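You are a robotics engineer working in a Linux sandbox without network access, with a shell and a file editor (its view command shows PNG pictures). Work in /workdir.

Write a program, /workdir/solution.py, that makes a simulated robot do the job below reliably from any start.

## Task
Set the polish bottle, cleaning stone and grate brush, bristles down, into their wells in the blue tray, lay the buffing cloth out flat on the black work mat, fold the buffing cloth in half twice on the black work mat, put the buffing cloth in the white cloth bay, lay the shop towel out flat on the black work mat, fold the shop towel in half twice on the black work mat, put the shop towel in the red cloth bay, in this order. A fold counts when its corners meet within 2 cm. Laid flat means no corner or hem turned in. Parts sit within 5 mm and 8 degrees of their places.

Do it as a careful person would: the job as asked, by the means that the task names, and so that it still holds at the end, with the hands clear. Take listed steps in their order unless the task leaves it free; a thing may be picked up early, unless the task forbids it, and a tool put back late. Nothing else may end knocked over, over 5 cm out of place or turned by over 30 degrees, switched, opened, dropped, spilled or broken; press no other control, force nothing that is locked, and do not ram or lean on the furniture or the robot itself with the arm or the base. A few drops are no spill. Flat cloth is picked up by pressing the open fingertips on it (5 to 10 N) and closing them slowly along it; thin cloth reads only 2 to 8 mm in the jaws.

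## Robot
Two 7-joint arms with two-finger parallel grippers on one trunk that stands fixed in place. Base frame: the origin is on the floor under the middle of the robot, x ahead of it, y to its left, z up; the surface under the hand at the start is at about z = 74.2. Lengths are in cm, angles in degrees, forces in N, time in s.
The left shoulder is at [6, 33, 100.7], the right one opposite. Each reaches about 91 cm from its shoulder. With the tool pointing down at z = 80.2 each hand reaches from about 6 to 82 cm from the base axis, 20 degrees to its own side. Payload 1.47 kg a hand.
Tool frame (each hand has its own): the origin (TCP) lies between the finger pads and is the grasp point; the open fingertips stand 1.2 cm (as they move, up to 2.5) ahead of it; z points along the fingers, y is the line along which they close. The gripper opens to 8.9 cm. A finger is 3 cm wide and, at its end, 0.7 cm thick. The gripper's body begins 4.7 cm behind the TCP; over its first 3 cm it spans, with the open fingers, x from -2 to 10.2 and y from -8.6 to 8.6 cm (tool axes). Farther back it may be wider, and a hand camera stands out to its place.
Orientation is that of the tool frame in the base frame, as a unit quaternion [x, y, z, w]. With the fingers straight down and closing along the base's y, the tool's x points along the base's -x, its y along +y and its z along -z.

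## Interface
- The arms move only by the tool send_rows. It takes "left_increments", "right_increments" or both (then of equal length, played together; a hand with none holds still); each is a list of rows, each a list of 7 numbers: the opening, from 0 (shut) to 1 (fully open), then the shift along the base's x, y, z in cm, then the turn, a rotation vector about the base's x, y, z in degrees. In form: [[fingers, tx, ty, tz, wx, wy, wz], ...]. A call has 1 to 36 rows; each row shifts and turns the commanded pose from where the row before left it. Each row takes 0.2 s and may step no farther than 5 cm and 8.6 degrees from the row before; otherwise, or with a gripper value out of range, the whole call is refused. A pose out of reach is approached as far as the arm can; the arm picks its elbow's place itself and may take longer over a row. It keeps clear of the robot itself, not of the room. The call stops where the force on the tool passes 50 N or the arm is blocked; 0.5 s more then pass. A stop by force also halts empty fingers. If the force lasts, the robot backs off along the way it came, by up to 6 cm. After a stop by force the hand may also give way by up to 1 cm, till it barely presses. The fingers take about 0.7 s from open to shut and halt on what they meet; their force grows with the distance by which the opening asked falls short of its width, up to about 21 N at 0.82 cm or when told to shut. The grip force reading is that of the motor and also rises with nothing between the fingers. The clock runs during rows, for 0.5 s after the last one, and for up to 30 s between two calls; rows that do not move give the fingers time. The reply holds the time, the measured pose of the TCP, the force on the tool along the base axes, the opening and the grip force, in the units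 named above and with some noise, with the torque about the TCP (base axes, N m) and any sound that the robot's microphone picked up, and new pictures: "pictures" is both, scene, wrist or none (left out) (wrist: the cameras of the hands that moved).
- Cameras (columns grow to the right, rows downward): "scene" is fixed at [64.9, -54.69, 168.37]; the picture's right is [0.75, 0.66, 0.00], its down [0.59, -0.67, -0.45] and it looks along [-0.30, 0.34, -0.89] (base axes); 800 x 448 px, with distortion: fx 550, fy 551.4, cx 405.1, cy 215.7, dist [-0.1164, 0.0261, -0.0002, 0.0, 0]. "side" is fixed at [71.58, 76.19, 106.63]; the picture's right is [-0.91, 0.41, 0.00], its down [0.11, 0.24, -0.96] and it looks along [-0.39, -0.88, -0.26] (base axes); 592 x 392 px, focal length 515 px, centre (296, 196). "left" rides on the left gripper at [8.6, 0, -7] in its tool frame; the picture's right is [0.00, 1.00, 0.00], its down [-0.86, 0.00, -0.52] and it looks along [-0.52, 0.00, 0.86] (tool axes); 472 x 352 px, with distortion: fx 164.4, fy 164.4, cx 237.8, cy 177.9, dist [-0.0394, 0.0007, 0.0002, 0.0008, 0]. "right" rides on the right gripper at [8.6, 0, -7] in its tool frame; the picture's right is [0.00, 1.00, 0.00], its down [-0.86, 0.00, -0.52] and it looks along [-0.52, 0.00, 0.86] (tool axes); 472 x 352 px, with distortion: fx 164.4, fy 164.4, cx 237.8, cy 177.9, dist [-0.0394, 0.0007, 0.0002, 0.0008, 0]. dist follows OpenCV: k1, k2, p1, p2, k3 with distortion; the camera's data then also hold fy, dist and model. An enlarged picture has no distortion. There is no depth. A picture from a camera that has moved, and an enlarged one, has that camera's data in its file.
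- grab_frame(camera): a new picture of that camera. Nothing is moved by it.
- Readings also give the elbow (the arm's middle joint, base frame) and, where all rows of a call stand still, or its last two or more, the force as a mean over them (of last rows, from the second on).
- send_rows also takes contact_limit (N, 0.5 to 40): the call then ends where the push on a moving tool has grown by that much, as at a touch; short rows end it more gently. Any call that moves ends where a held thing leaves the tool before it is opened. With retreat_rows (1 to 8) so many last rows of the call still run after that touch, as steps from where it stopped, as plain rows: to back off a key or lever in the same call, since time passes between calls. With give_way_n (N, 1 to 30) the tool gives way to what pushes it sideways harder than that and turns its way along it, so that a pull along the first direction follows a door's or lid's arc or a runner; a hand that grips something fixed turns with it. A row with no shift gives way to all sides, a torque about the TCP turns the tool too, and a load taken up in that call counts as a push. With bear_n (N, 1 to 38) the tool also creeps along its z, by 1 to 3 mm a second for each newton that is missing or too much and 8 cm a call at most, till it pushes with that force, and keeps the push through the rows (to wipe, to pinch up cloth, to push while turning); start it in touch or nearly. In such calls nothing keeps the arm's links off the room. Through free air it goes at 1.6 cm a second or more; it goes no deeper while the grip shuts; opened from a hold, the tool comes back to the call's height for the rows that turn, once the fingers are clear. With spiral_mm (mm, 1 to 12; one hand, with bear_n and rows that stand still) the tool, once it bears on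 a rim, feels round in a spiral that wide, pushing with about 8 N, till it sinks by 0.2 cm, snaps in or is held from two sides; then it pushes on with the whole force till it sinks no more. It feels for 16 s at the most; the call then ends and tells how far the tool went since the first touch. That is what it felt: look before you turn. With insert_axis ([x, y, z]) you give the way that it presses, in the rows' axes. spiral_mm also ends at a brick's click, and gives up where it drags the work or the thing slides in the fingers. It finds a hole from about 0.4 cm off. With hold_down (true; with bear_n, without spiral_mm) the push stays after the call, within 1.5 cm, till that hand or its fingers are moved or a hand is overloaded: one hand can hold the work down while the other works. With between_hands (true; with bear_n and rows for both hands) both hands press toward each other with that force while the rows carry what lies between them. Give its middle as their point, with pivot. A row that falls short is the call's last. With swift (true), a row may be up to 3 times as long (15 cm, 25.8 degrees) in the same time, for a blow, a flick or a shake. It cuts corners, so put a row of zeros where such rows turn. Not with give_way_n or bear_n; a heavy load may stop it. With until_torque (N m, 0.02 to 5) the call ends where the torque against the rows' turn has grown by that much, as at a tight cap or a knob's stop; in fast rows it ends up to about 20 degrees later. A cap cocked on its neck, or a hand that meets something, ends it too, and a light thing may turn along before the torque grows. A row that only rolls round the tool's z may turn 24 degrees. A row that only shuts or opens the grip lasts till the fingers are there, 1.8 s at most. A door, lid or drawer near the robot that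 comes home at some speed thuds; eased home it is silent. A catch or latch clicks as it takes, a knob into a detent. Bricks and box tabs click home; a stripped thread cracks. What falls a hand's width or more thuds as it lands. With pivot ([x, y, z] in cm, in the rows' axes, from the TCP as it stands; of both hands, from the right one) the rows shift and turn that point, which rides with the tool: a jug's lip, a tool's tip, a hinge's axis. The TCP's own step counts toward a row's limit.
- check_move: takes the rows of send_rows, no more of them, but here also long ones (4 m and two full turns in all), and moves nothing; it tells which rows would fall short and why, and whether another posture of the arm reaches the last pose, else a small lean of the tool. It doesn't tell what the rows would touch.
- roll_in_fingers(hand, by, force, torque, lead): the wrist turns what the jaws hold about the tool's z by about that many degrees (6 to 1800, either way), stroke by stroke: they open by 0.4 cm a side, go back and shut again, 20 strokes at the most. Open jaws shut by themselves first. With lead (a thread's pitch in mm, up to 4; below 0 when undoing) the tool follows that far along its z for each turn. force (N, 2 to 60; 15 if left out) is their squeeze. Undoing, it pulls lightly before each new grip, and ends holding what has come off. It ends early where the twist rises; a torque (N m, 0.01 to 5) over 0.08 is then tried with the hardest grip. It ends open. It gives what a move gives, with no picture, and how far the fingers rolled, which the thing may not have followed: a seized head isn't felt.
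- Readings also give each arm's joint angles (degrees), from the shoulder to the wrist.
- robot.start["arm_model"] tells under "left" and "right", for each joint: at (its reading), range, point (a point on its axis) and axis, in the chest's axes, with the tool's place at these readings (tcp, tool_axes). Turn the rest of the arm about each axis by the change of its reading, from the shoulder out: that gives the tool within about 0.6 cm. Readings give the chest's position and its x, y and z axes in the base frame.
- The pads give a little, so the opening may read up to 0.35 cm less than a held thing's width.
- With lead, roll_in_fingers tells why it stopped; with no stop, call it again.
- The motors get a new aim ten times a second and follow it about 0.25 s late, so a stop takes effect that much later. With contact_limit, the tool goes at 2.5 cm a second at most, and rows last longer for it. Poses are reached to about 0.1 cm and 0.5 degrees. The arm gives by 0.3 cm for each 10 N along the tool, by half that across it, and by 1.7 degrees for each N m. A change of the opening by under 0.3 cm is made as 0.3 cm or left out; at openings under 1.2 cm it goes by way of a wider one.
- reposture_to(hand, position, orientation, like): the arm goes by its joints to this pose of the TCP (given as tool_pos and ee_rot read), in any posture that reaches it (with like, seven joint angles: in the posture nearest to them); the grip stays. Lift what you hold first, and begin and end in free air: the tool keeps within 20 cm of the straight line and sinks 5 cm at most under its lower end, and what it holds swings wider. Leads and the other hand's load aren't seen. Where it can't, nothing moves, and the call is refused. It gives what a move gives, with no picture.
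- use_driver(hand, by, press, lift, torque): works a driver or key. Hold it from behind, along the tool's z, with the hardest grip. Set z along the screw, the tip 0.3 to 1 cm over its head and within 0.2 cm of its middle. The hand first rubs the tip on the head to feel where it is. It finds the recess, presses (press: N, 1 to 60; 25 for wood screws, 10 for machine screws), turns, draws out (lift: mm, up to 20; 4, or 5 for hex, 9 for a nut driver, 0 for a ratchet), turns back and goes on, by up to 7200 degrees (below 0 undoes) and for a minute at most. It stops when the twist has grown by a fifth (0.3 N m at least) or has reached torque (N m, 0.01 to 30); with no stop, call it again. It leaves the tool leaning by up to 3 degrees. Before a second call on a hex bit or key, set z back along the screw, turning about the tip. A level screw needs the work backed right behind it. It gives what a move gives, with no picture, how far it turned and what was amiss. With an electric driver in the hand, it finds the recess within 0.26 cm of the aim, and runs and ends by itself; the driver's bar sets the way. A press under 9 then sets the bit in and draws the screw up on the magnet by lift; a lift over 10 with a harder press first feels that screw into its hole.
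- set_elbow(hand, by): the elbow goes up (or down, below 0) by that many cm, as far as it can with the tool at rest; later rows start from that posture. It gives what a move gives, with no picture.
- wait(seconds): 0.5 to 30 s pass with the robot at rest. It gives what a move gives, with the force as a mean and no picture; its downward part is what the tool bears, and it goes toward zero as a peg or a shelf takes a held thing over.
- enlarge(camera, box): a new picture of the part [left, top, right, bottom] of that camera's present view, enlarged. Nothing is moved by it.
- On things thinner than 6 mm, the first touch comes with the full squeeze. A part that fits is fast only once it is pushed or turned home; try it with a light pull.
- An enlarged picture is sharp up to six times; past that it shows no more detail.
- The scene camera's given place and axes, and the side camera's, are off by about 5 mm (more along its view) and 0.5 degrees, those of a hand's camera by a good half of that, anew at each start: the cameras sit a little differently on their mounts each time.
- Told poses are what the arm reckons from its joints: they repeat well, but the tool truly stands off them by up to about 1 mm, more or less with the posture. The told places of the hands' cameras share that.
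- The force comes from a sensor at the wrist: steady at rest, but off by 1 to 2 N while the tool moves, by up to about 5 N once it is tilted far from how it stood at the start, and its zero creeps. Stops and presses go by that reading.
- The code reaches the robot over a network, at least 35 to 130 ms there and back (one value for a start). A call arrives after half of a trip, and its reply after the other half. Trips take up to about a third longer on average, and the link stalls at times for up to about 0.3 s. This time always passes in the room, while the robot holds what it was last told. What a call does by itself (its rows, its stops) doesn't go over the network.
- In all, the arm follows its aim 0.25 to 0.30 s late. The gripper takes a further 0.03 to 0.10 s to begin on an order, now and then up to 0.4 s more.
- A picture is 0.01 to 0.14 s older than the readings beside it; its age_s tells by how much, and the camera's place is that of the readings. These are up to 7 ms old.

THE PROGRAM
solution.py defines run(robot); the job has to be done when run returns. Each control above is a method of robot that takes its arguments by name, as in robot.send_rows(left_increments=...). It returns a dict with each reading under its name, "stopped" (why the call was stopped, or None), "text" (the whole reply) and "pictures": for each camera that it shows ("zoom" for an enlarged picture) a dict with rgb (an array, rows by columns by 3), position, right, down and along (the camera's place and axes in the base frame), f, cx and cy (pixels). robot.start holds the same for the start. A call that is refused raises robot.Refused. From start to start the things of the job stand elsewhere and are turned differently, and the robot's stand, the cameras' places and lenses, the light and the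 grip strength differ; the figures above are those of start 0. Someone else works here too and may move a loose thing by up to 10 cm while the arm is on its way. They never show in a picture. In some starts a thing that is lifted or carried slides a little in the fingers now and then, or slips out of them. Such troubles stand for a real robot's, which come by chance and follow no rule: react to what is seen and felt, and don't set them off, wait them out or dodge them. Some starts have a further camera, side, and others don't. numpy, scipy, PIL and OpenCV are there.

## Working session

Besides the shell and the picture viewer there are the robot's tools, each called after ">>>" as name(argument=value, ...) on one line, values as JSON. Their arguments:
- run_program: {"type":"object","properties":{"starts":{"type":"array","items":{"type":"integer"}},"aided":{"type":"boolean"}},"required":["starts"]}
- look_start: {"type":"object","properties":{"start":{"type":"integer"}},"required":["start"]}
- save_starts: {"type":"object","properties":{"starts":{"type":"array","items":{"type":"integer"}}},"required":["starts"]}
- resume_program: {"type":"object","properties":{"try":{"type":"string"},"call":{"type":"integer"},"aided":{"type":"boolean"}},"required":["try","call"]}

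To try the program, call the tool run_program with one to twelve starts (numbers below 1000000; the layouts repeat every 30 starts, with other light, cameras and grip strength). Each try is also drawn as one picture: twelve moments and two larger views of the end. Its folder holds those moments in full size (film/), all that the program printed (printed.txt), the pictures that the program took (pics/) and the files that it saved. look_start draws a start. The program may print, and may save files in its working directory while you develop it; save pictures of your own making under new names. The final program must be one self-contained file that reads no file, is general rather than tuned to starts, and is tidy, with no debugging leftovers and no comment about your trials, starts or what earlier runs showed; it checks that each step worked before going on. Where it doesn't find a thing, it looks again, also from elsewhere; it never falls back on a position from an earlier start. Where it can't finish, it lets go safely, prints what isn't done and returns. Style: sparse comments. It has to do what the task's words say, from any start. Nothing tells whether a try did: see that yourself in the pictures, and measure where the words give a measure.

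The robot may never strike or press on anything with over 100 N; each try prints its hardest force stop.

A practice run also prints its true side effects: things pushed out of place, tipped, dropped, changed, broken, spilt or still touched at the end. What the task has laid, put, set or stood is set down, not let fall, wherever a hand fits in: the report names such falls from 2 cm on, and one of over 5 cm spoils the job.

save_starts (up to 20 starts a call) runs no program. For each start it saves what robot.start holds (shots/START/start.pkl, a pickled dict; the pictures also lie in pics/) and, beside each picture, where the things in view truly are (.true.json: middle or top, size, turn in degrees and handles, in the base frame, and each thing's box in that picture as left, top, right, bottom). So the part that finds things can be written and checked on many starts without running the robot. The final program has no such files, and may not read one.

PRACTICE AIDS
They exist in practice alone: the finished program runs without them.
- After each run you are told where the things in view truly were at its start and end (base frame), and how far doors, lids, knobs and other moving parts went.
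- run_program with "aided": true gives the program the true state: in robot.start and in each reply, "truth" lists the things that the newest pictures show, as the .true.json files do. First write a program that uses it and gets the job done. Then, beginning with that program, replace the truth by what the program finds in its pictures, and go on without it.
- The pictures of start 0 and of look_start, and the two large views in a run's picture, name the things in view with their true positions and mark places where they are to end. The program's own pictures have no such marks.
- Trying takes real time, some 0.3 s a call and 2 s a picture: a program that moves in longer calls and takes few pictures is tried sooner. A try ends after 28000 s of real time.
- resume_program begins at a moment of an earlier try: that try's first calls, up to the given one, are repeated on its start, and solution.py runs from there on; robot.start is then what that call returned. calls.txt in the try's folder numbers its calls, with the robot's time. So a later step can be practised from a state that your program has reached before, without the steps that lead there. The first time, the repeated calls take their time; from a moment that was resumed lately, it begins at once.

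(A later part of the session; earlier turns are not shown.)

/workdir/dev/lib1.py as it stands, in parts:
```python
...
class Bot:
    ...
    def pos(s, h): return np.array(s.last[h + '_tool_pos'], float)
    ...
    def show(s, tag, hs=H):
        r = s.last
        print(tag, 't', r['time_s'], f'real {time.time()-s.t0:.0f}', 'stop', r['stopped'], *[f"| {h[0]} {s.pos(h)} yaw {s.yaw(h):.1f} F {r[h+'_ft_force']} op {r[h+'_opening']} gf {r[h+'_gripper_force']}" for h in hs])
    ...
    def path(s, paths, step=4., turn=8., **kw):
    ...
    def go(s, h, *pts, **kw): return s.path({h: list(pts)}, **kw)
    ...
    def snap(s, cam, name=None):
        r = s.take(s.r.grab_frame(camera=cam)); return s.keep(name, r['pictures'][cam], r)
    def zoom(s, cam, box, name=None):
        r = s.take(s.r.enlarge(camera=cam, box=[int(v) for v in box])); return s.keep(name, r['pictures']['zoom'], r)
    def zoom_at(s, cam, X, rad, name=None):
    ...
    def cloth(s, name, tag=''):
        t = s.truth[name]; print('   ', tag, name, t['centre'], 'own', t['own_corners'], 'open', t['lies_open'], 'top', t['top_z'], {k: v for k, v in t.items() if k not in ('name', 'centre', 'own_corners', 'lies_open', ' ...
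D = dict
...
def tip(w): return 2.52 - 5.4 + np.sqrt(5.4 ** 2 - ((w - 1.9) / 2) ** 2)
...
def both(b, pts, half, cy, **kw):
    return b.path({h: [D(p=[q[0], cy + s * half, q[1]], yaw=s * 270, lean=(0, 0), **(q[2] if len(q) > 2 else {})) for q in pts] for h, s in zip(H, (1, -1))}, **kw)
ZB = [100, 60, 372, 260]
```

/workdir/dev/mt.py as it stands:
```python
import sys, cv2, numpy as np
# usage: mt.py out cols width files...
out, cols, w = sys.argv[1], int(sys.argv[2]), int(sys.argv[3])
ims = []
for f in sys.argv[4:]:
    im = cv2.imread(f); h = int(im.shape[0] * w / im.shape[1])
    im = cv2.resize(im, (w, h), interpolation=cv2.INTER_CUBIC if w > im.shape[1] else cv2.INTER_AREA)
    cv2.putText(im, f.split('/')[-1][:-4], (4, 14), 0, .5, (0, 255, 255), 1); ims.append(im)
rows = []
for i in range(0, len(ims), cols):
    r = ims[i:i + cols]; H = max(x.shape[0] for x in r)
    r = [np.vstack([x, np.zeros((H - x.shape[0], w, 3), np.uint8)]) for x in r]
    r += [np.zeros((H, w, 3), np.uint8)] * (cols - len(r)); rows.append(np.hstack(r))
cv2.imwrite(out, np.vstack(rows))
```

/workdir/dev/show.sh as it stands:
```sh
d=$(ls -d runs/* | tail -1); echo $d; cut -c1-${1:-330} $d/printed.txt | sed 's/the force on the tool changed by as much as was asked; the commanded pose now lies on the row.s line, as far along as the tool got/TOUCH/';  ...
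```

View /workdir/view/m.png

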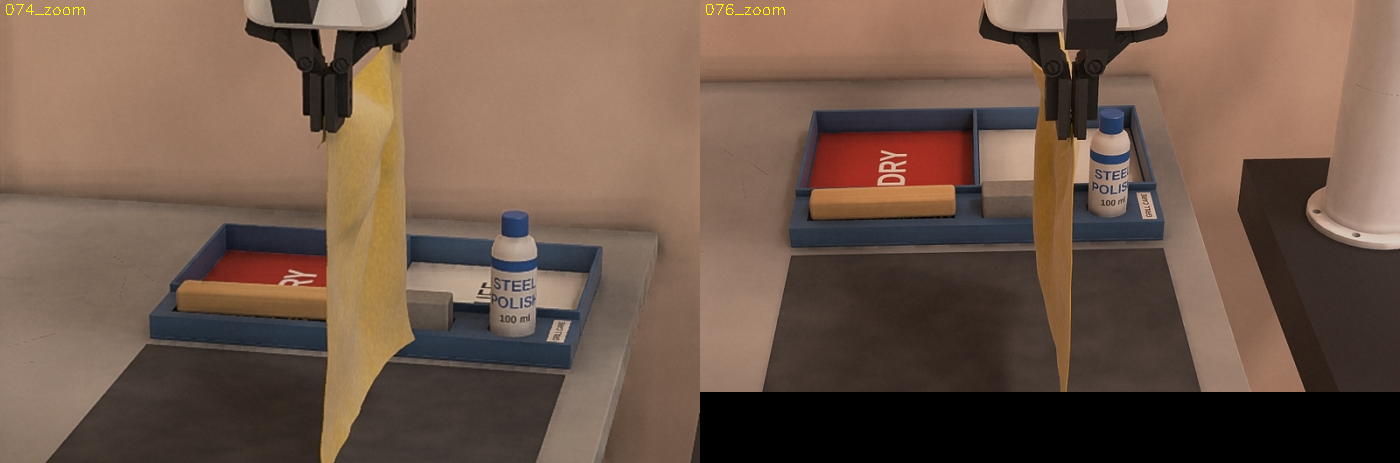

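```bash
cd /workdir; cat >> dev/lib1.py <<'E'
def pinch(b, spots, w=4., z=74.1, force=7, n=5, high=83):
    "spots: hand -> (xy, yaw)"
    b.path({h: [D(z=max(high, b.pos(h)[2])), D(p=[*p, high], yaw=y, g=w / 8.9, lean=(0, 0)), D(z=z + tip(w) + 1.0)] for h, (p, y) in spots.items()})
    for h, (p, y) in spots.items():
        b.go(h, D(p=[*p, z + tip(w) - .6], yaw=y, lean=(0, 0), n=6), contact_limit=3); b.show('touch', [h])
        b.go(h, D(n=3), D(g=1.4 / 8.9, n=n), D(g=0, n=1), D(n=2), bear_n=force); b.show('pinched', [h])
E
cat > dev/e7.py <<'E'
def run(robot):
    b = Bot(robot); N = 'buffing cloth'; h = 'right'
    b.path({'left': [D(p=[42, 22, 92], yaw=90 + 90)], 'right': [D(p=[47, -10, 95], yaw=-180)]}); b.snap('right'); b.cloth(N)
    pinch(b, {h: ((47, -10.2), -180)}, z=74.4)
    b.zoom(h, ZB); b.cloth(N)
    b.go(h, D(d=[0, 0, 5], n=3)); b.show('lifted'); b.zoom(h, ZB); b.cloth(N)
    b.go(h, D(d=[0, 0, 10], n=5)); b.show('lifted'); b.zoom_at('scene', [47, -10, 82], 20); b.zoom(h, ZB); b.cloth(N)
    b.go(h, D(d=[0, 7, 0], n=4), D(d=[0, 0, -2], n=2), D(d=[0, -11, -10.5], n=8), D(d=[0, -2, -1.3], n=3)); b.show('laid'); b.zoom(h, ZB); b.cloth(N)
    b.go(h, D(d=[0, -2, 0], g=.45, n=4), D(d=[0, 0, 5])); b.zoom(h, ZB); b.cloth(N)
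    b.go(h, D(p=[42, -10, 88])); b.snap(h); b.cloth(N)
E
cat dev/lib1.py dev/e7.py > solution.py
```

```text
(no output)
```

>>> resume_program(try="runs/009_start8", call=68, aided=true)

```text
start 8: the program ran to its end; ended at 145 s after 18 calls; force stops 0; side effects: none; picture: runs/011_start8/film.png
truly, at the start (base frame, cm): polish bottle middle [54.2, -4.1, 80.1], turned 105.0 degrees; cleaning stone middle [52.4, -17.3, 76.3], turned -41.0 degrees; grate brush middle [35.8, -12.0, 76.1], turned 14.0 degrees; buffing cloth middle [37.0, 22.6, 74.6], its own corners [[26.5, 36.2, 74.1], [28.3, 9.6, 74.1], [46.9, 9.1, 74.1], [46.5, 35.3, 74.1]], 62% lying open; black work mat top [45.6, -11.1, 74.2], turned -90.0 degrees; white cloth bay top [36.6, -45.3, 74.3], turned -90.0 degrees; shop towel middle [62.3, 23.3, 74.9], its own corners [[54.3, 36.2, 74.1], [50.6, 10.3, 74.2], [72.7, 11.2, 74.1], [72.6, 36.9, 74.1]], 61% lying open; red cloth bay top [54.6, -45.3, 74.3], turned -90.0 degrees; care kit tray middle [45.6, -42.1, 75.5], turned -90.0 degrees
truly, at the end (base frame, cm): polish bottle middle [32.7, -32.6, 80.3], turned 105.0 degrees; cleaning stone middle [41.6, -32.6, 76.5], turned -89.0 degrees; grate brush middle [54.8, -32.6, 76.4], turned 90.0 degrees; buffing cloth middle [48.2, -9.7, 75.5], its own corners [[43.9, -2.6, 75.4], [40.9, -5.6, 74.3], [50.3, -15.4, 74.3], [45.8, -1.7, 74.3]], 25% lying open; black work mat top [45.6, -11.1, 74.2], turned -90.0 degrees; white cloth bay top [36.6, -45.3, 74.3], turned -90.0 degrees; shop towel middle [62.3, 23.3, 74.9], its own corners [[54.3, 36.2, 74.1], [50.6, 10.3, 74.2], [72.7, 11.2, 74.1], [72.6, 36.9, 74.1]], 61% lying open; red cloth bay top [54.6,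 -45.3, 74.3], turned -90.0 degrees; care kit tray middle [45.6, -42.1, 75.5], turned -90.0 degrees
     buffing cloth [46.9, -10.4, 74.4] own [[41.4, 5.2, 74.3], [40.3, -22.8, 74.4], [41.4, -25.4, 74.4], [39.2, 2.0, 74.3]] open 0.53 top 76.7 {}
touch t 131.5 real 7 stop stopped in row 6 (right hand): the force on the tool changed by as much as was asked; the commanded pose now lies on the row's line, as far along as the tool got | r [ 47.03 -10.2   76.8 ] yaw -180.0 F [0.6, 0.0, 0.7] op 4.03 gf 0.0
pinched t 135.3 real 17 stop None | r [ 47.04 -10.12  76.81] yaw -179.9 F [-0.8, -0.1, 6.4] op 0.23 gf 4.0
     buffing cloth [46.6, -10.4, 74.6] own [[41.2, 2.9, 74.4], [40.1, -21.0, 74.4], [41.4, -25.4, 74.4], [39.2, 2.0, 74.3]] open 0.46 top 77.3 {}
lifted t 136.5 real 23 stop None | l [41.94 21.86 92.07] yaw 179.9 F [0.2, 0.2, -0.3] op 3.95 gf 0.0 | r [ 47.01 -10.25  81.48] yaw -180.0 F [0.6, -0.1, -0.2] op 0.23 gf 3.5
     buffing cloth [46.3, -10.5, 75.6] own [[41.4, 1.1, 74.4], [39.5, -18.8, 74.3], [41.4, -25.4, 74.3], [39.2, 2.0, 74.3]] open 0.42 top 80.5 {}
lifted t 138.2 real 29 stop None | l [41.95 21.85 92.07] yaw 179.9 F [0.4, 0.3, -0.6] op 3.95 gf 0.1 | r [ 47.03 -10.2   91.49] yaw -180.0 F [0.5, -0.1, -0.3] op 0.23 gf 3.4
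     buffing cloth [47.6, -10.2, 81.3] own [[43.9, -8.3, 75.1], [40.1, -12.1, 78.2], [48.8, -21.3, 74.3], [45.8, -0.6, 74.3]] open 0.21 top 90.5 {}
laid t 142.3 real 43 stop None | l [41.95 21.86 92.07] yaw 179.9 F [0.1, 0.4, -0.4] op 3.95 gf 0.0 | r [ 47.03 -16.31  77.68] yaw -180.0 F [0.4, -0.3, 1.3] op 0.23 gf 4.5
     buffing cloth [48.2, -9.8, 75.6] own [[43.9, -2.7, 75.5], [40.9, -5.6, 74.3], [50.3, -15.4, 74.3], [45.9, -1.7, 74.3]] open 0.22 top 78.8 {}
     buffing cloth [48.2, -9.7, 75.5] own [[43.9, -2.6, 75.4], [40.9, -5.6, 74.3], [50.3, -15.4, 74.3], [45.8, -1.7, 74.3]] open 0.25 top 78.8 {}
     buffing cloth [48.2, -9.7, 75.5] own [[43.9, -2.6, 75.4], [40.9, -5.6, 74.3], [50.3, -15.4, 74.3], [45.8, -1.7, 74.3]] open 0.25 top 78.8 {}
```

```bash
cd /workdir; d=$(ls -d runs/* | tail -1); tail -1 $d/calls.txt; python3 dev/mt.py view/m.png 4 400 $(ls $d/pics/*.png | tail -8)
```

```text
86 145.4 s grab_frame
```

View /workdir/view/m.png

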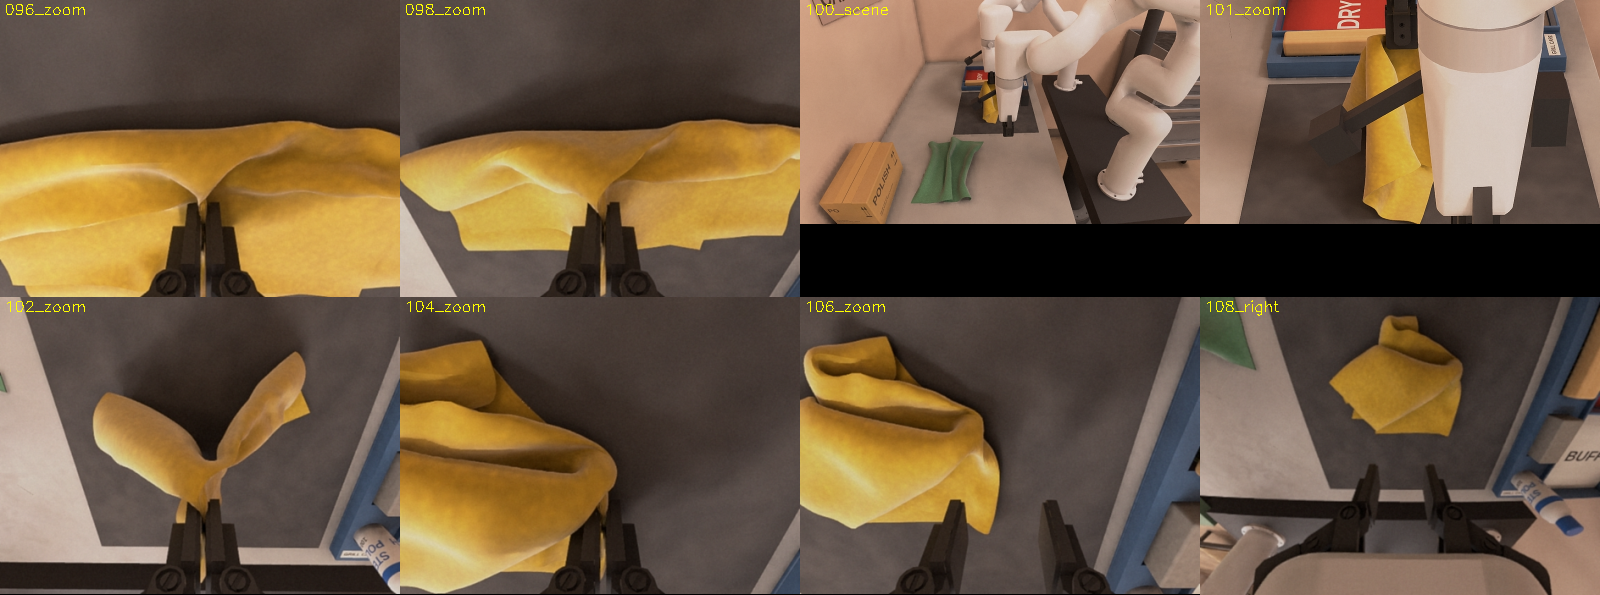

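```bash
cd /workdir; cat >> dev/lib1.py <<'E'
def plough(b, h, inner, out, yaw, w=4., z=74.2, thick=.2, force=7, share=1., n=5, high=81, tilt=None):
    "inner: xy of the inner pad face; out: unit vector to the outer finger; share: part of the closing done by the outer finger"
    out = np.array(out, float); tilt = np.degrees(thick / (w + .7)) if tilt is None else tilt
    lean = -out * tilt
    c = np.array(inner) + out * w / 2 - lean * np.pi / 180 * tip(w)
    b.go(h, D(z=max(high, b.pos(h)[2])), D(p=[*c, high], yaw=yaw, g=w / 8.9, lean=lean), D(z=z + thick + tip(w) + .8))
    b.go(h, D(p=[*c, z + tip(w) - .6], yaw=yaw, lean=lean, n=6), contact_limit=3); b.show('touch', [h])
    k = -(share - .5) * np.r_[out, 0]
    b.go(h, D(n=3), D(g=1.4 / 8.9, d=k * (w - 1.4), n=n), D(g=0, d=k * 1.1, n=1), D(n=2), bear_n=force); b.show('pinched', [h])
E
cat > dev/e7.py <<'E'
def run(robot):
    b = Bot(robot); N = 'buffing cloth'; h = 'right'
    b.path({'left': [D(p=[42, 30, 95], yaw=270)], 'right': [D(p=[47, -15, 90], yaw=-270)]}); b.snap('right'); b.cloth(N)
    plough(b, h, (43.7, -18), (-1, 0), -270, w=4); b.zoom(h, ZB); b.cloth(N)
    b.go(h, D(d=[0, 0, 2], n=2), D(n=2)); b.show('up', [h]); b.zoom(h, ZB); b.cloth(N)
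    b.go(h, D(d=[0, 0, -1.7], n=2), D(g=.5, d=[-2, 0, 0], n=3), D(d=[0, 0, 4])); b.zoom(h, ZB); b.cloth(N)
    pinch(b, {h: ((47, -2), -270)}, z=74.4, force=22, w=5); b.zoom(h, ZB); b.cloth(N)
    b.go(h, D(d=[0, 0, 2], n=2), D(n=2)); b.show('up', [h]); b.zoom(h, ZB); b.cloth(N)
E
cat dev/lib1.py dev/e7.py > solution.py
```

```text
(no output)
```

>>> resume_program(try="runs/009_start8", call=68, aided=true)

```text
start 8: the program ran to its end; ended at 150 s after 16 calls; force stops 0; side effects: buff cloth is still touched; picture: runs/012_start8/film.png
truly, at the start (base frame, cm): polish bottle middle [54.2, -4.1, 80.1], turned 105.0 degrees; cleaning stone middle [52.4, -17.3, 76.3], turned -41.0 degrees; grate brush middle [35.8, -12.0, 76.1], turned 14.0 degrees; buffing cloth middle [37.0, 22.6, 74.6], its own corners [[26.5, 36.2, 74.1], [28.3, 9.6, 74.1], [46.9, 9.1, 74.1], [46.5, 35.3, 74.1]], 62% lying open; black work mat top [45.6, -11.1, 74.2], turned -90.0 degrees; white cloth bay top [36.6, -45.3, 74.3], turned -90.0 degrees; shop towel middle [62.3, 23.3, 74.9], its own corners [[54.3, 36.2, 74.1], [50.6, 10.3, 74.2], [72.7, 11.2, 74.1], [72.6, 36.9, 74.1]], 61% lying open; red cloth bay top [54.6, -45.3, 74.3], turned -90.0 degrees; care kit tray middle [45.6, -42.1, 75.5], turned -90.0 degrees
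truly, at the end (base frame, cm): polish bottle middle [32.7, -32.6, 80.3], turned 105.0 degrees; cleaning stone middle [41.6, -32.6, 76.5], turned -89.0 degrees; grate brush middle [54.8, -32.6, 76.4], turned 90.0 degrees; buffing cloth middle [47.0, -10.4, 74.7], its own corners [[43.7, 4.1, 76.7], [40.8, -21.9, 74.3], [41.5, -24.3, 74.3], [39.0, 1.4, 74.3]], 47% lying open; black work mat top [45.6, -11.1, 74.2], turned -90.0 degrees; white cloth bay top [36.6, -45.3, 74.3], turned -90.0 degrees; shop towel middle [62.3, 23.3, 74.9], its own corners [[54.3, 36.2, 74.1], [50.6, 10.3, 74.2], [72.7, 11.2, 74.1], [72.6, 36.9, 74.1]], 61% lying open; red cloth bay top [54.6, -45.3, 74.3], turned -90.0 degrees; care kit tray middle [45.6, -42.1, 75.5], turned -90.0 degrees
     buffing cloth [46.9, -10.4, 74.4] own [[41.4, 5.2, 74.3], [40.3, -22.8, 74.4], [41.4, -25.4, 74.4], [39.2, 2.0, 74.3]] open 0.53 top 76.7 {}
touch t 130.0 real 5 stop stopped in row 6 (right hand): the force on the tool changed by as much as was asked; the commanded pose now lies on the row's line, as far along as the tool got | r [ 41.66 -18.06  76.74] yaw -270.0 F [0.5, -0.4, 0.8] op 4.03 gf 0.3
pinched t 132.8 real 12 stop None | r [ 43.4  -17.93  76.8 ] yaw -269.8 F [-3.9, 0.2, 7.0] op 0.6 gf 7.0
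     buffing cloth [47.0, -10.4, 74.6] own [[41.1, 4.8, 74.4], [41.5, -21.6, 74.7], [42.2, -23.2, 77.2], [38.9, 1.6, 74.3]] open 0.47 top 77.6 {}
up t 134.3 real 17 stop None | r [ 43.41 -18.04  78.56] yaw -269.8 F [0.6, 0.0, -0.2] op 0.39 gf 2.9
     buffing cloth [47.1, -10.4, 74.8] own [[41.1, 4.8, 74.3], [41.5, -21.8, 76.3], [41.6, -24.2, 74.8], [38.9, 1.4, 74.3]] open 0.47 top 77.6 {}
     buffing cloth [47.0, -10.4, 74.6] own [[41.1, 4.8, 74.3], [41.0, -22.3, 74.7], [41.5, -24.3, 74.3], [39.0, 1.4, 74.3]] open 0.49 top 76.8 {}
touch t 140.2 real 25 stop stopped in row 6 (right hand): the force on the tool changed by as much as was asked; the commanded pose now lies on the row's line, as far along as the tool got | r [47.06 -2.06 76.64] yaw -270.2 F [0.2, -0.5, 1.2] op 5.04 gf 0.5
pinched t 148.8 real 44 stop None | r [47.06 -1.58 76.81] yaw -269.8 F [-4.3, -1.5, 22.6] op 0.65 gf 4.9
     buffing cloth [46.9, -10.3, 74.7] own [[43.1, 4.6, 74.4], [40.9, -22.0, 74.3], [41.5, -24.3, 74.3], [39.0, 1.4, 74.3]] open 0.46 top 76.9 {}
up t 150.3 real 50 stop None | r [47.   -2.08 77.61] yaw -269.8 F [0.7, 0.0, 0.1] op 0.21 gf 21.8
     buffing cloth [47.0, -10.4, 74.7] own [[43.7, 4.1, 76.7], [40.8, -21.9, 74.3], [41.5, -24.3, 74.3], [39.0, 1.4, 74.3]] open 0.47 top 77.6 {}
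```

```bash
cd /workdir; d=$(ls -d runs/* | tail -1); tail -1 $d/calls.txt; python3 dev/mt.py view/m.png 3 472 $(ls $d/pics/*.png | tail -6)
```

```text
84 150.3 s enlarge
```

View /workdir/view/m.png

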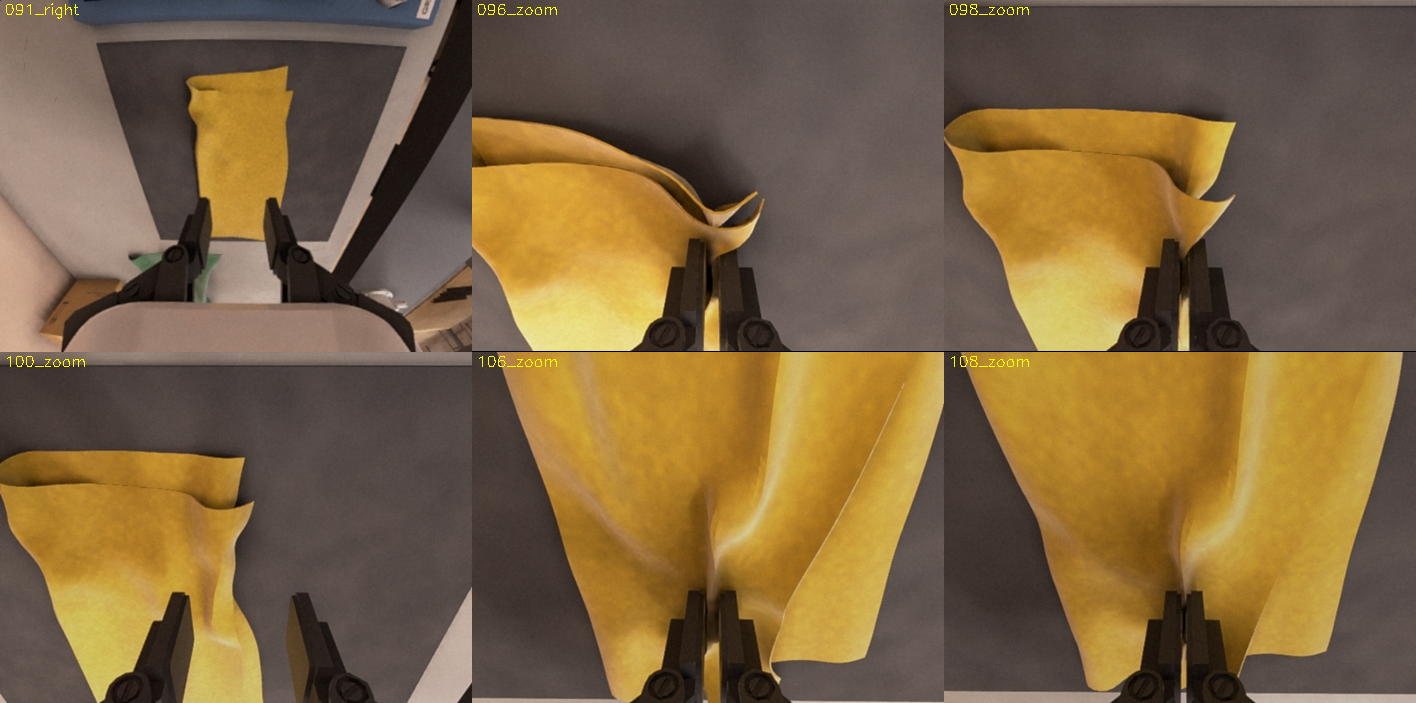

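```bash
cd /workdir; cat >> dev/lib1.py <<'E'
def plough(b, spots, w=3.8, z=74.2, thick=.1, force=5, share=1., n=4, high=81, mid=1.25):
    "spots: hand -> (inner pad xy, unit vector to the outer finger, yaw)"
    tilt = np.degrees(thick / (w + .7)); P = {}
    for h, (inner, out, yaw) in spots.items():
        out = np.array(out, float); lean = -out * tilt
        P[h] = (np.array(inner) + out * w / 2 - lean * np.pi / 180 * tip(w), out, yaw, lean)
    b.path({h: [D(z=max(high, b.pos(h)[2])), D(p=[*c, high], yaw=yaw, g=w / 8.9, lean=lean), D(z=z + thick + tip(w) + .8)] for h, (c, out, yaw, lean) in P.items()})
    for h, (c, out, yaw, lean) in P.items():
        b.go(h, D(p=[*c, z + tip(w) - .6], yaw=yaw, lean=lean, n=6), contact_limit=3); b.show('touch', [h]); zt = b.pos(h)[2] + tip(1) - tip(w)
        k = -(share - .5) * np.r_[out, 0]
        b.go(h, D(n=2), D(g=mid / 8.9, d=k * (w - mid), n=n), bear_n=force); b.show('half', [h])
        b.go(h, D(p=np.r_[c, zt + .03] + k * (w - mid), n=1), D(g=0, d=k * (mid - .3), n=1), D(n=2)); b.show('pinched', [h])
E
cat > dev/e8.py <<'E'
def run(robot):
    b = Bot(robot); N = 'buffing cloth'; cy = -11.1
    b.path({'left': [D(p=[44, 34, 92], yaw=270)], 'right': [D(p=[44, 5, 92], yaw=-270)]}); b.show('over')
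    plough(b, {'left': ((46.5 - 2.6, 35.3 - 1.7), (1, 0), 270), 'right': ((46.9 - 2.6, 9.1 + 1.7), (1, 0), -270)}, z=74.)
    b.zoom('left', ZB); b.zoom('right', ZB); b.cloth(N)
    both(b, [(44, 81)], 11.6, 22.2); b.show('lifted'); b.zoom('left', ZB); b.zoom('right', ZB); b.cloth(N)
    both(b, [(38, 97), (36, 104.5)], 11.8, 22.2, step=3); b.show('lifted'); b.snap('scene'); b.cloth(N)
    both(b, [(31.6, 104.5)], 12, cy, step=3); b.show('carried'); b.snap('scene'); b.cloth(N)
    both(b, [(32, 101.5), (38, 95), (49, 84), (56, 78.5), (57, 77.2)], 12, cy, step=2); b.show('laid'); b.zoom('left', ZB); b.cloth(N)
    both(b, [(59, 77.2, D(g=.5, n=3))], 12, cy, step=2); b.show('opened'); b.zoom('left', ZB); b.cloth(N)
    both(b, [(59, 82), (45, 95)], 12, cy); b.show('away'); b.snap('left'); b.snap('right'); b.cloth(N)
E
cat dev/lib1.py dev/e8.py > solution.py
```

```text
(no output)
```

>>> resume_program(try="runs/004_start8", call=22, aided=true)

```text
start 8: the program ran to its end; ended at 81 s after 24 calls; force stops 0; side effects: none; picture: runs/013_start8/film.png
truly, at the start (base frame, cm): polish bottle middle [54.2, -4.1, 80.1], turned 105.0 degrees; cleaning stone middle [52.4, -17.3, 76.3], turned -41.0 degrees; grate brush middle [35.8, -12.0, 76.1], turned 14.0 degrees; buffing cloth middle [37.0, 22.6, 74.6], its own corners [[26.5, 36.2, 74.1], [28.3, 9.6, 74.1], [46.9, 9.1, 74.1], [46.5, 35.3, 74.1]], 62% lying open; black work mat top [45.6, -11.1, 74.2], turned -90.0 degrees; white cloth bay top [36.6, -45.3, 74.3], turned -90.0 degrees; shop towel middle [62.3, 23.3, 74.9], its own corners [[54.3, 36.2, 74.1], [50.6, 10.3, 74.2], [72.7, 11.2, 74.1], [72.6, 36.9, 74.1]], 61% lying open; red cloth bay top [54.6, -45.3, 74.3],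 turned -90.0 degrees; care kit tray middle [45.6, -42.1, 75.5], turned -90.0 degrees
truly, at the end (base frame, cm): polish bottle middle [32.7, -32.6, 80.3], turned 105.0 degrees; cleaning stone middle [41.6, -32.6, 76.5], turned -89.0 degrees; grate brush middle [54.8, -32.6, 76.4], turned 90.0 degrees; buffing cloth middle [45.8, -10.5, 74.3], its own corners [[31.7, 4.0, 74.3], [31.6, -24.0, 74.3], [57.7, -24.2, 74.3], [58.2, 2.5, 74.3]], 96% lying open; black work mat top [45.6, -11.1, 74.2], turned -90.0 degrees; white cloth bay top [36.6, -45.3, 74.3], turned -90.0 degrees; shop towel middle [62.3, 23.3, 74.9], its own corners [[54.3, 36.2, 74.1], [50.6, 10.3, 74.2], [72.7, 11.2, 74.1], [72.6, 36.9, 74.1]], 61% lying open; red cloth bay top [54.6, -45.3, 74.3], turned -90.0 degrees; care kit tray middle [45.6, -42.1, 75.5], turned -90.0 degrees
1.6 real 18 stop stopped in row 5 (right hand): the force on the tool changed by as much as was asked; the commanded pose now lies on the row's line, as far along as the tool got | r [46.23 10.78 76.52] yaw -269.7 F [0.3, -0.1, 0.3] op 3.93 gf 0.1
half t 63.9 real 25 stop None | r [45.15 10.8  76.61] yaw -269.8 F [1.0, 0.5, 4.2] op 1.09 gf 0.0
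pinched t 65.3 real 29 stop None | r [44.51 10.8  76.56] yaw -269.8 F [1.4, -0.1, 4.0] op 0.23 gf 7.1
     buffing cloth [37.1, 22.8, 74.6] own [[26.5, 36.2, 74.1], [28.3, 9.6, 74.1], [44.5, 9.3, 74.1], [44.1, 35.1, 74.1]] open 0.6 top 76.9 {}
lifted t 66.6 real 34 stop None | l [44.01 33.76 80.95] yaw 270.2 F [0.3, 0.6, 0.0] op 0.21 gf 11.0 | r [43.84 10.56 80.71] yaw -269.9 F [0.3, 0.0, -0.2] op 0.23 gf 7.0
     buffing cloth [37.5, 22.8, 75.3] own [[26.5, 36.2, 74.1], [28.3, 9.6, 74.1], [43.8, 9.1, 78.2], [44.0, 35.2, 78.3]] open 0.58 top 79.7 {}
lifted t 69.0 real 41 stop None | l [ 35.94  34.02 104.5 ] yaw 269.7 F [0.2, -0.4, 0.0] op 0.21 gf 11.2 | r [ 35.91  10.46 104.56] yaw -270.0 F [0.1, 0.7, -0.4] op 0.23 gf 7.0
     buffing cloth [35.0, 22.9, 90.9] own [[33.4, 37.2, 76.7], [32.5, 9.7, 77.1], [36.0, 9.0, 102.1], [36.0, 35.5, 101.9]] open 0.14 top 103.4 {}
carried t 72.2 real 51 stop None | l [ 31.59   0.75 104.5 ] yaw 270.2 F [0.3, -3.1, 0.1] op 0.21 gf 10.6 | r [ 31.67 -23.18 104.4 ] yaw -270.0 F [0.0, 3.8, -0.6] op 0.23 gf 7.4
     buffing cloth [31.2, -10.7, 90.8] own [[30.9, 3.8, 76.6], [30.1, -23.9, 76.8], [31.7, -24.7, 101.9], [31.6, 2.2, 101.9]] open 0.1 top 103.3 {}
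laid t 77.0 real 66 stop None | l [57.04  0.81 77.23] yaw 269.8 F [0.7, -2.6, 0.4] op 0.21 gf 11.0 | r [ 56.94 -23.06  77.09] yaw -269.8 F [0.5, 2.5, -0.3] op 0.23 gf 7.0
     buffing cloth [45.8, -10.6, 74.4] own [[31.7, 4.0, 74.3], [31.6, -24.0, 74.3], [57.0, -24.5, 74.6], [57.1, 2.3, 74.7]] open 0.92 top 76.0 {}
opened t 78.3 real 69 stop None | l [59.07  1.17 77.11] yaw 270.2 F [0.1, 0.6, -0.1] op 4.45 gf 0.2 | r [ 59.09 -23.11  77.38] yaw -270.3 F [0.5, 0.0, -0.4] op 4.45 gf 0.1
     buffing cloth [45.8, -10.5, 74.3] own [[31.7, 4.0, 74.3], [31.6, -24.0, 74.3], [57.7, -24.2, 74.3], [58.2, 2.5, 74.3]] open 0.96 top 75.7 {}
away t 81.1 real 72 stop None | l [45.06  0.94 95.04] yaw 270.1 F [0.2, 0.5, -0.2] op 4.45 gf 0.1 | r [ 44.98 -23.1   94.94] yaw -269.8 F [0.4, 0.0, -0.2] op 4.45 gf 0.2
     buffing cloth [45.8, -10.5, 74.3] own [[31.7, 4.0, 74.3], [31.6, -24.0, 74.3], [57.7, -24.2, 74.3], [58.2, 2.5, 74.3]] open 0.96 top 75.7 {}
```

```bash
cd /workdir; d=$(ls -d runs/* | tail -1); bash dev/show.sh | head -9; tail -1 $d/calls.txt; python3 dev/mt.py view/m.png 4 400 $(ls $d/pics/*zoom.png $d/pics/*left.png $d/pics/*right.png| tail -9)
```

```text
runs/013_start8
over t 53.4 real 3 stop None | l [44.01 34.08 91.98] yaw 270.2 F [-0.1, 0.1, 0.4] op 8.89 gf 0.2 | r [44.   5.1 91.9] yaw -269.9 F [0.3, -0.1, -0.1] op 3.93 gf 0.2
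touch t 56.8 real 7 stop stopped in row 5 (left hand): TOUCH | l [45.85 33.66 76.52] yaw 270.2 F [0.1, 0.3, 0.6] op 3.8 gf 0.6
half t 58.6 real 11 stop None | l [44.76 33.62 76.6 ] yaw 270.1 F [1.2, 0.7, 5.3] op 0.83 gf 0.0
pinched t 60.0 real 15 stop None | l [44.12 33.63 76.64] yaw 270.2 F [0.8, 0.5, 3.4] op 0.21 gf 11.3
touch t 61.6 real 18 stop stopped in row 5 (right hand): TOUCH | r [46.23 10.78 76.52] yaw -269.7 F [0.3, -0.1, 0.3] op 3.93 gf 0.1
half t 63.9 real 25 stop None | r [45.15 10.8  76.61] yaw -269.8 F [1.0, 0.5, 4.2] op 1.09 gf 0.0
pinched t 65.3 real 29 stop None | r [44.51 10.8  76.56] yaw -269.8 F [1.4, -0.1, 4.0] op 0.23 gf 7.1
     buffing cloth [37.1, 22.8, 74.6] own [[26.5, 36.2, 74.1], [28.3, 9.6, 74.1], [44.5, 9.3, 74.1], [44.1, 35.1, 74.1]] open 0.6 top 76.9 {}
46 81.2 s grab_frame
```

View /workdir/view/m.png

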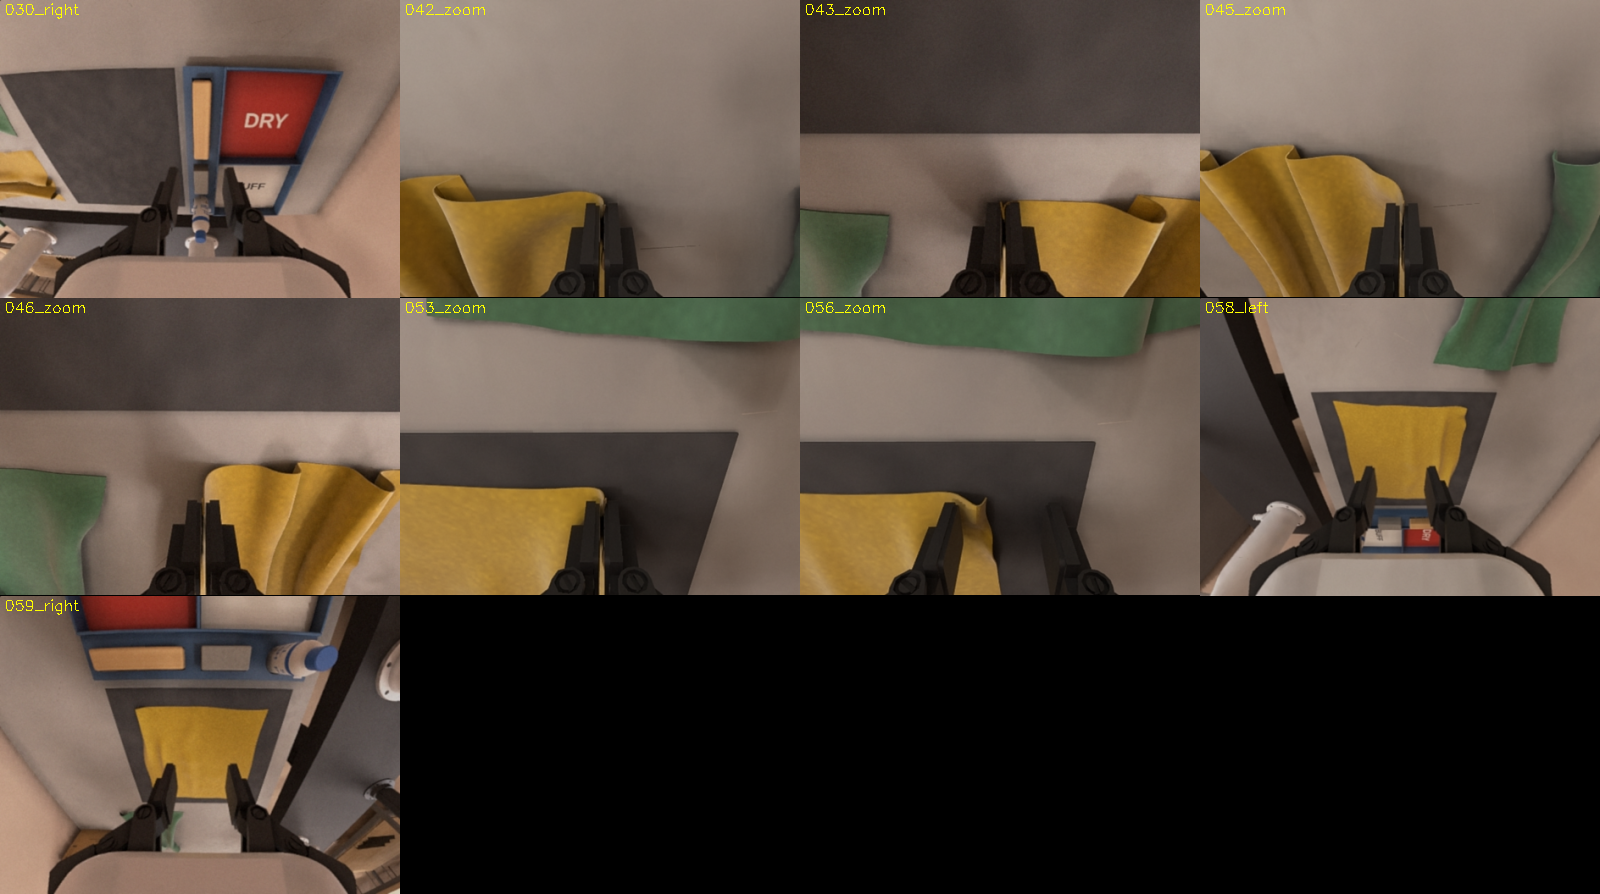

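```bash
cd /workdir; cat > dev/e9.py <<'E'
def run(robot):
    b = Bot(robot); N = 'buffing cloth'; cy = -11.1
    zt = 74.3 + 2.5
    both(b, [(56.5, 80, D(g=1.3 / 8.9)), (57, zt + 1.2), (58, zt - .1, D(n=3)), (60, zt - .1, D(n=4))], 11.6, -10.8, step=3); b.show('ironed'); b.zoom('left', ZB); b.cloth(N)
    both(b, [(60, 82), (52, 88)], 12, cy); b.snap('left'); b.cloth(N)
    c = np.array(b.truth[N]['own_corners'])[:, :2]
    plough(b, {'left': (c[3] + [-2.4, -1.6], (1, 0), 270), 'right': (c[2] + [-2.4, 1.6], (1, 0), -270)}, z=74.2, w=3.6)
    b.zoom('left', ZB); b.cloth(N)
    P0 = {h: b.pos(h) for h in H}; E = {'left': c[0] + [2.2, -1.9], 'right': c[1] + [2.2, 1.9]}
    arc = [(.04, 3), (.2, 7), (.5, 9.5), (.8, 6.5), (.95, 3), (1, 1.2)]
    b.path({h: [D(p=[*(P0[h][:2] + t * (E[h] - P0[h][:2])), 76.8 + z], lean=(0, 0)) for t, z in arc] for h in H}, step=2); b.show('over'); b.zoom('left', ZB); b.zoom('right', ZB); b.cloth(N)
    b.path({h: [D(d=[-2, 0, 0], g=.45, n=3)] for h in H}); b.zoom('left', ZB); b.zoom('right', ZB); b.cloth(N)
    both(b, [(32, 82), (38, 90)], 12, cy); b.show('away'); b.snap('left'); b.snap('right'); b.cloth(N)
E
cat dev/lib1.py dev/e9.py > solution.py
```

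```text
(no output)
```

>>> resume_program(try="runs/013_start8", call=46, aided=true)

```text
start 8: the program ran to its end; ended at 109 s after 21 calls; force stops 0; side effects: none; picture: runs/014_start8/film.png
truly, at the start (base frame, cm): polish bottle middle [54.2, -4.1, 80.1], turned 105.0 degrees; cleaning stone middle [52.4, -17.3, 76.3], turned -41.0 degrees; grate brush middle [35.8, -12.0, 76.1], turned 14.0 degrees; buffing cloth middle [37.0, 22.6, 74.6], its own corners [[26.5, 36.2, 74.1], [28.3, 9.6, 74.1], [46.9, 9.1, 74.1], [46.5, 35.3, 74.1]], 62% lying open; black work mat top [45.6, -11.1, 74.2], turned -90.0 degrees; white cloth bay top [36.6, -45.3, 74.3], turned -90.0 degrees; shop towel middle [62.3, 23.3, 74.9], its own corners [[54.3, 36.2, 74.1], [50.6, 10.3, 74.2], [72.7, 11.2, 74.1], [72.6, 36.9, 74.1]], 61% lying open; red cloth bay top [54.6, -45.3, 74.3], turned -90.0 degrees; care kit tray middle [45.6, -42.1, 75.5], turned -90.0 degrees
truly, at the end (base frame, cm): polish bottle middle [32.9, -32.5, 80.3], turned 105.0 degrees; cleaning stone middle [41.6, -32.6, 76.5], turned -89.0 degrees; grate brush middle [54.8, -32.6, 76.4], turned 90.0 degrees; buffing cloth middle [38.7, -9.6, 74.5], its own corners [[33.3, 4.1, 74.3], [33.7, -23.9, 74.3], [33.1, -21.6, 74.7], [37.0, 4.0, 74.4]], 44% lying open; black work mat top [45.6, -11.1, 74.2], turned -90.0 degrees; white cloth bay top [36.6, -45.3, 74.3], turned -90.0 degrees; shop towel middle [62.3, 23.3, 74.9], its own corners [[54.3, 36.2, 74.1], [50.6, 10.3, 74.2], [72.7, 11.2, 74.1], [72.6, 36.9, 74.1]], 61% lying open; red cloth bay top [54.6, -45.3, 74.3], turned -90.0 degrees; care kit tray middle [45.6, -42.1, 75.5], turned -90.0 degrees
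ironed t 85.4 real 9 stop None | l [59.94  0.82 76.87] yaw 270.0 F [-1.4, 1.1, 4.8] op 1.33 gf 0.6 | r [ 59.89 -22.41  76.9 ] yaw -269.9 F [-1.9, -0.1, 3.2] op 1.27 gf 0.8
     buffing cloth [47.6, -10.5, 74.3] own [[33.4, 4.0, 74.3], [33.6, -24.0, 74.3], [58.7, -24.0, 74.2], [58.1, 1.9, 74.2]] open 0.95 top 75.5 {}
     buffing cloth [47.6, -10.4, 74.3] own [[33.4, 4.0, 74.3], [33.6, -24.0, 74.3], [58.7, -24.0, 74.3], [58.1, 1.9, 74.3]] open 0.95 top 75.5 {}
touch t 92.0 real 18 stop stopped in row 6 (left hand): the force on the tool changed by as much as was asked; the commanded pose now lies on the row's line, as far along as the tool got | l [57.59  0.28 76.83] yaw 269.6 F [0.0, 0.1, 1.0] op 3.59 gf 0.0
half t 93.8 real 22 stop None | l [56.7   0.21 76.86] yaw 269.7 F [3.2, -0.5, 4.5] op 1.04 gf 1.2
pinched t 95.2 real 26 stop None | l [55.79  0.29 76.79] yaw 269.7 F [2.2, -0.8, 2.9] op 0.23 gf 2.4
touch t 96.8 real 29 stop stopped in row 5 (right hand): the force on the tool changed by as much as was asked; the commanded pose now lies on the row's line, as far along as the tool got | r [ 58.21 -22.4   76.73] yaw -270.0 F [0.2, 0.0, 0.1] op 3.64 gf 0.3
half t 99.2 real 35 stop None | r [ 57.07 -22.26  76.83] yaw -269.8 F [2.5, 0.7, 2.5] op 0.99 gf 0.3
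pinched t 100.6 real 41 stop None | r [ 56.52 -22.4   76.8 ] yaw -269.8 F [1.8, 1.2, 2.8] op 0.36 gf 7.4
     buffing cloth [47.3, -10.5, 74.4] own [[33.6, 4.1, 74.3], [33.7, -24.0, 74.3], [56.4, -24.2, 75.1], [56.3, 1.6, 74.2]] open 0.88 top 75.9 {}
over t 104.8 real 57 stop None | l [35.55  1.73 78.12] yaw 269.4 F [-0.4, -8.7, -0.3] op 0.23 gf 2.2 | r [ 35.62 -21.85  77.85] yaw -269.8 F [0.5, 9.0, 0.6] op 0.36 gf 7.7
     buffing cloth [38.5, -9.9, 75.0] own [[33.3, 4.1, 74.3], [33.7, -23.9, 74.3], [35.6, -23.7, 76.0], [36.8, 3.0, 74.7]] open 0.37 top 77.1 {}
     buffing cloth [38.7, -9.5, 74.5] own [[33.3, 4.1, 74.3], [33.7, -23.9, 74.3], [33.1, -21.6, 74.7], [36.4, 4.5, 74.5]] open 0.44 top 75.9 {}
away t 108.6 real 70 stop None | l [37.96  0.95 89.99] yaw 270.2 F [-0.1, 0.4, 0.2] op 3.95 gf 0.1 | r [ 37.89 -23.09  89.93] yaw -270.4 F [0.4, 0.1, -0.3] op 3.95 gf 0.0
     buffing cloth [38.7, -9.6, 74.5] own [[33.3, 4.1, 74.3], [33.7, -23.9, 74.3], [33.1, -21.6, 74.7], [37.0, 4.0, 74.4]] open 0.44 top 75.9 {}
```

```bash
cd /workdir; d=$(ls -d runs/* | tail -1); bash dev/show.sh | head -7; tail -1 $d/calls.txt; python3 dev/mt.py view/m.png 4 400 $(ls $d/pics/*zoom.png $d/pics/*left.png $d/pics/*right.png| tail -9)
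```

```text
runs/014_start8
ironed t 85.4 real 9 stop None | l [59.94  0.82 76.87] yaw 270.0 F [-1.4, 1.1, 4.8] op 1.33 gf 0.6 | r [ 59.89 -22.41  76.9 ] yaw -269.9 F [-1.9, -0.1, 3.2] op 1.27 gf 0.8
     buffing cloth [47.6, -10.5, 74.3] own [[33.4, 4.0, 74.3], [33.6, -24.0, 74.3], [58.7, -24.0, 74.2], [58.1, 1.9, 74.2]] open 0.95 top 75.5 {}
     buffing cloth [47.6, -10.4, 74.3] own [[33.4, 4.0, 74.3], [33.6, -24.0, 74.3], [58.7, -24.0, 74.3], [58.1, 1.9, 74.3]] open 0.95 top 75.5 {}
touch t 92.0 real 18 stop stopped in row 6 (left hand): TOUCH | l [57.59  0.28 76.83] yaw 269.6 F [0.0, 0.1, 1.0] op 3.59 gf 0.0
half t 93.8 real 22 stop None | l [56.7   0.21 76.86] yaw 269.7 F [3.2, -0.5, 4.5] op 1.04 gf 1.2
pinched t 95.2 real 26 stop None | l [55.79  0.29 76.79] yaw 269.7 F [2.2, -0.8, 2.9] op 0.23 gf 2.4
67 108.7 s grab_frame
```

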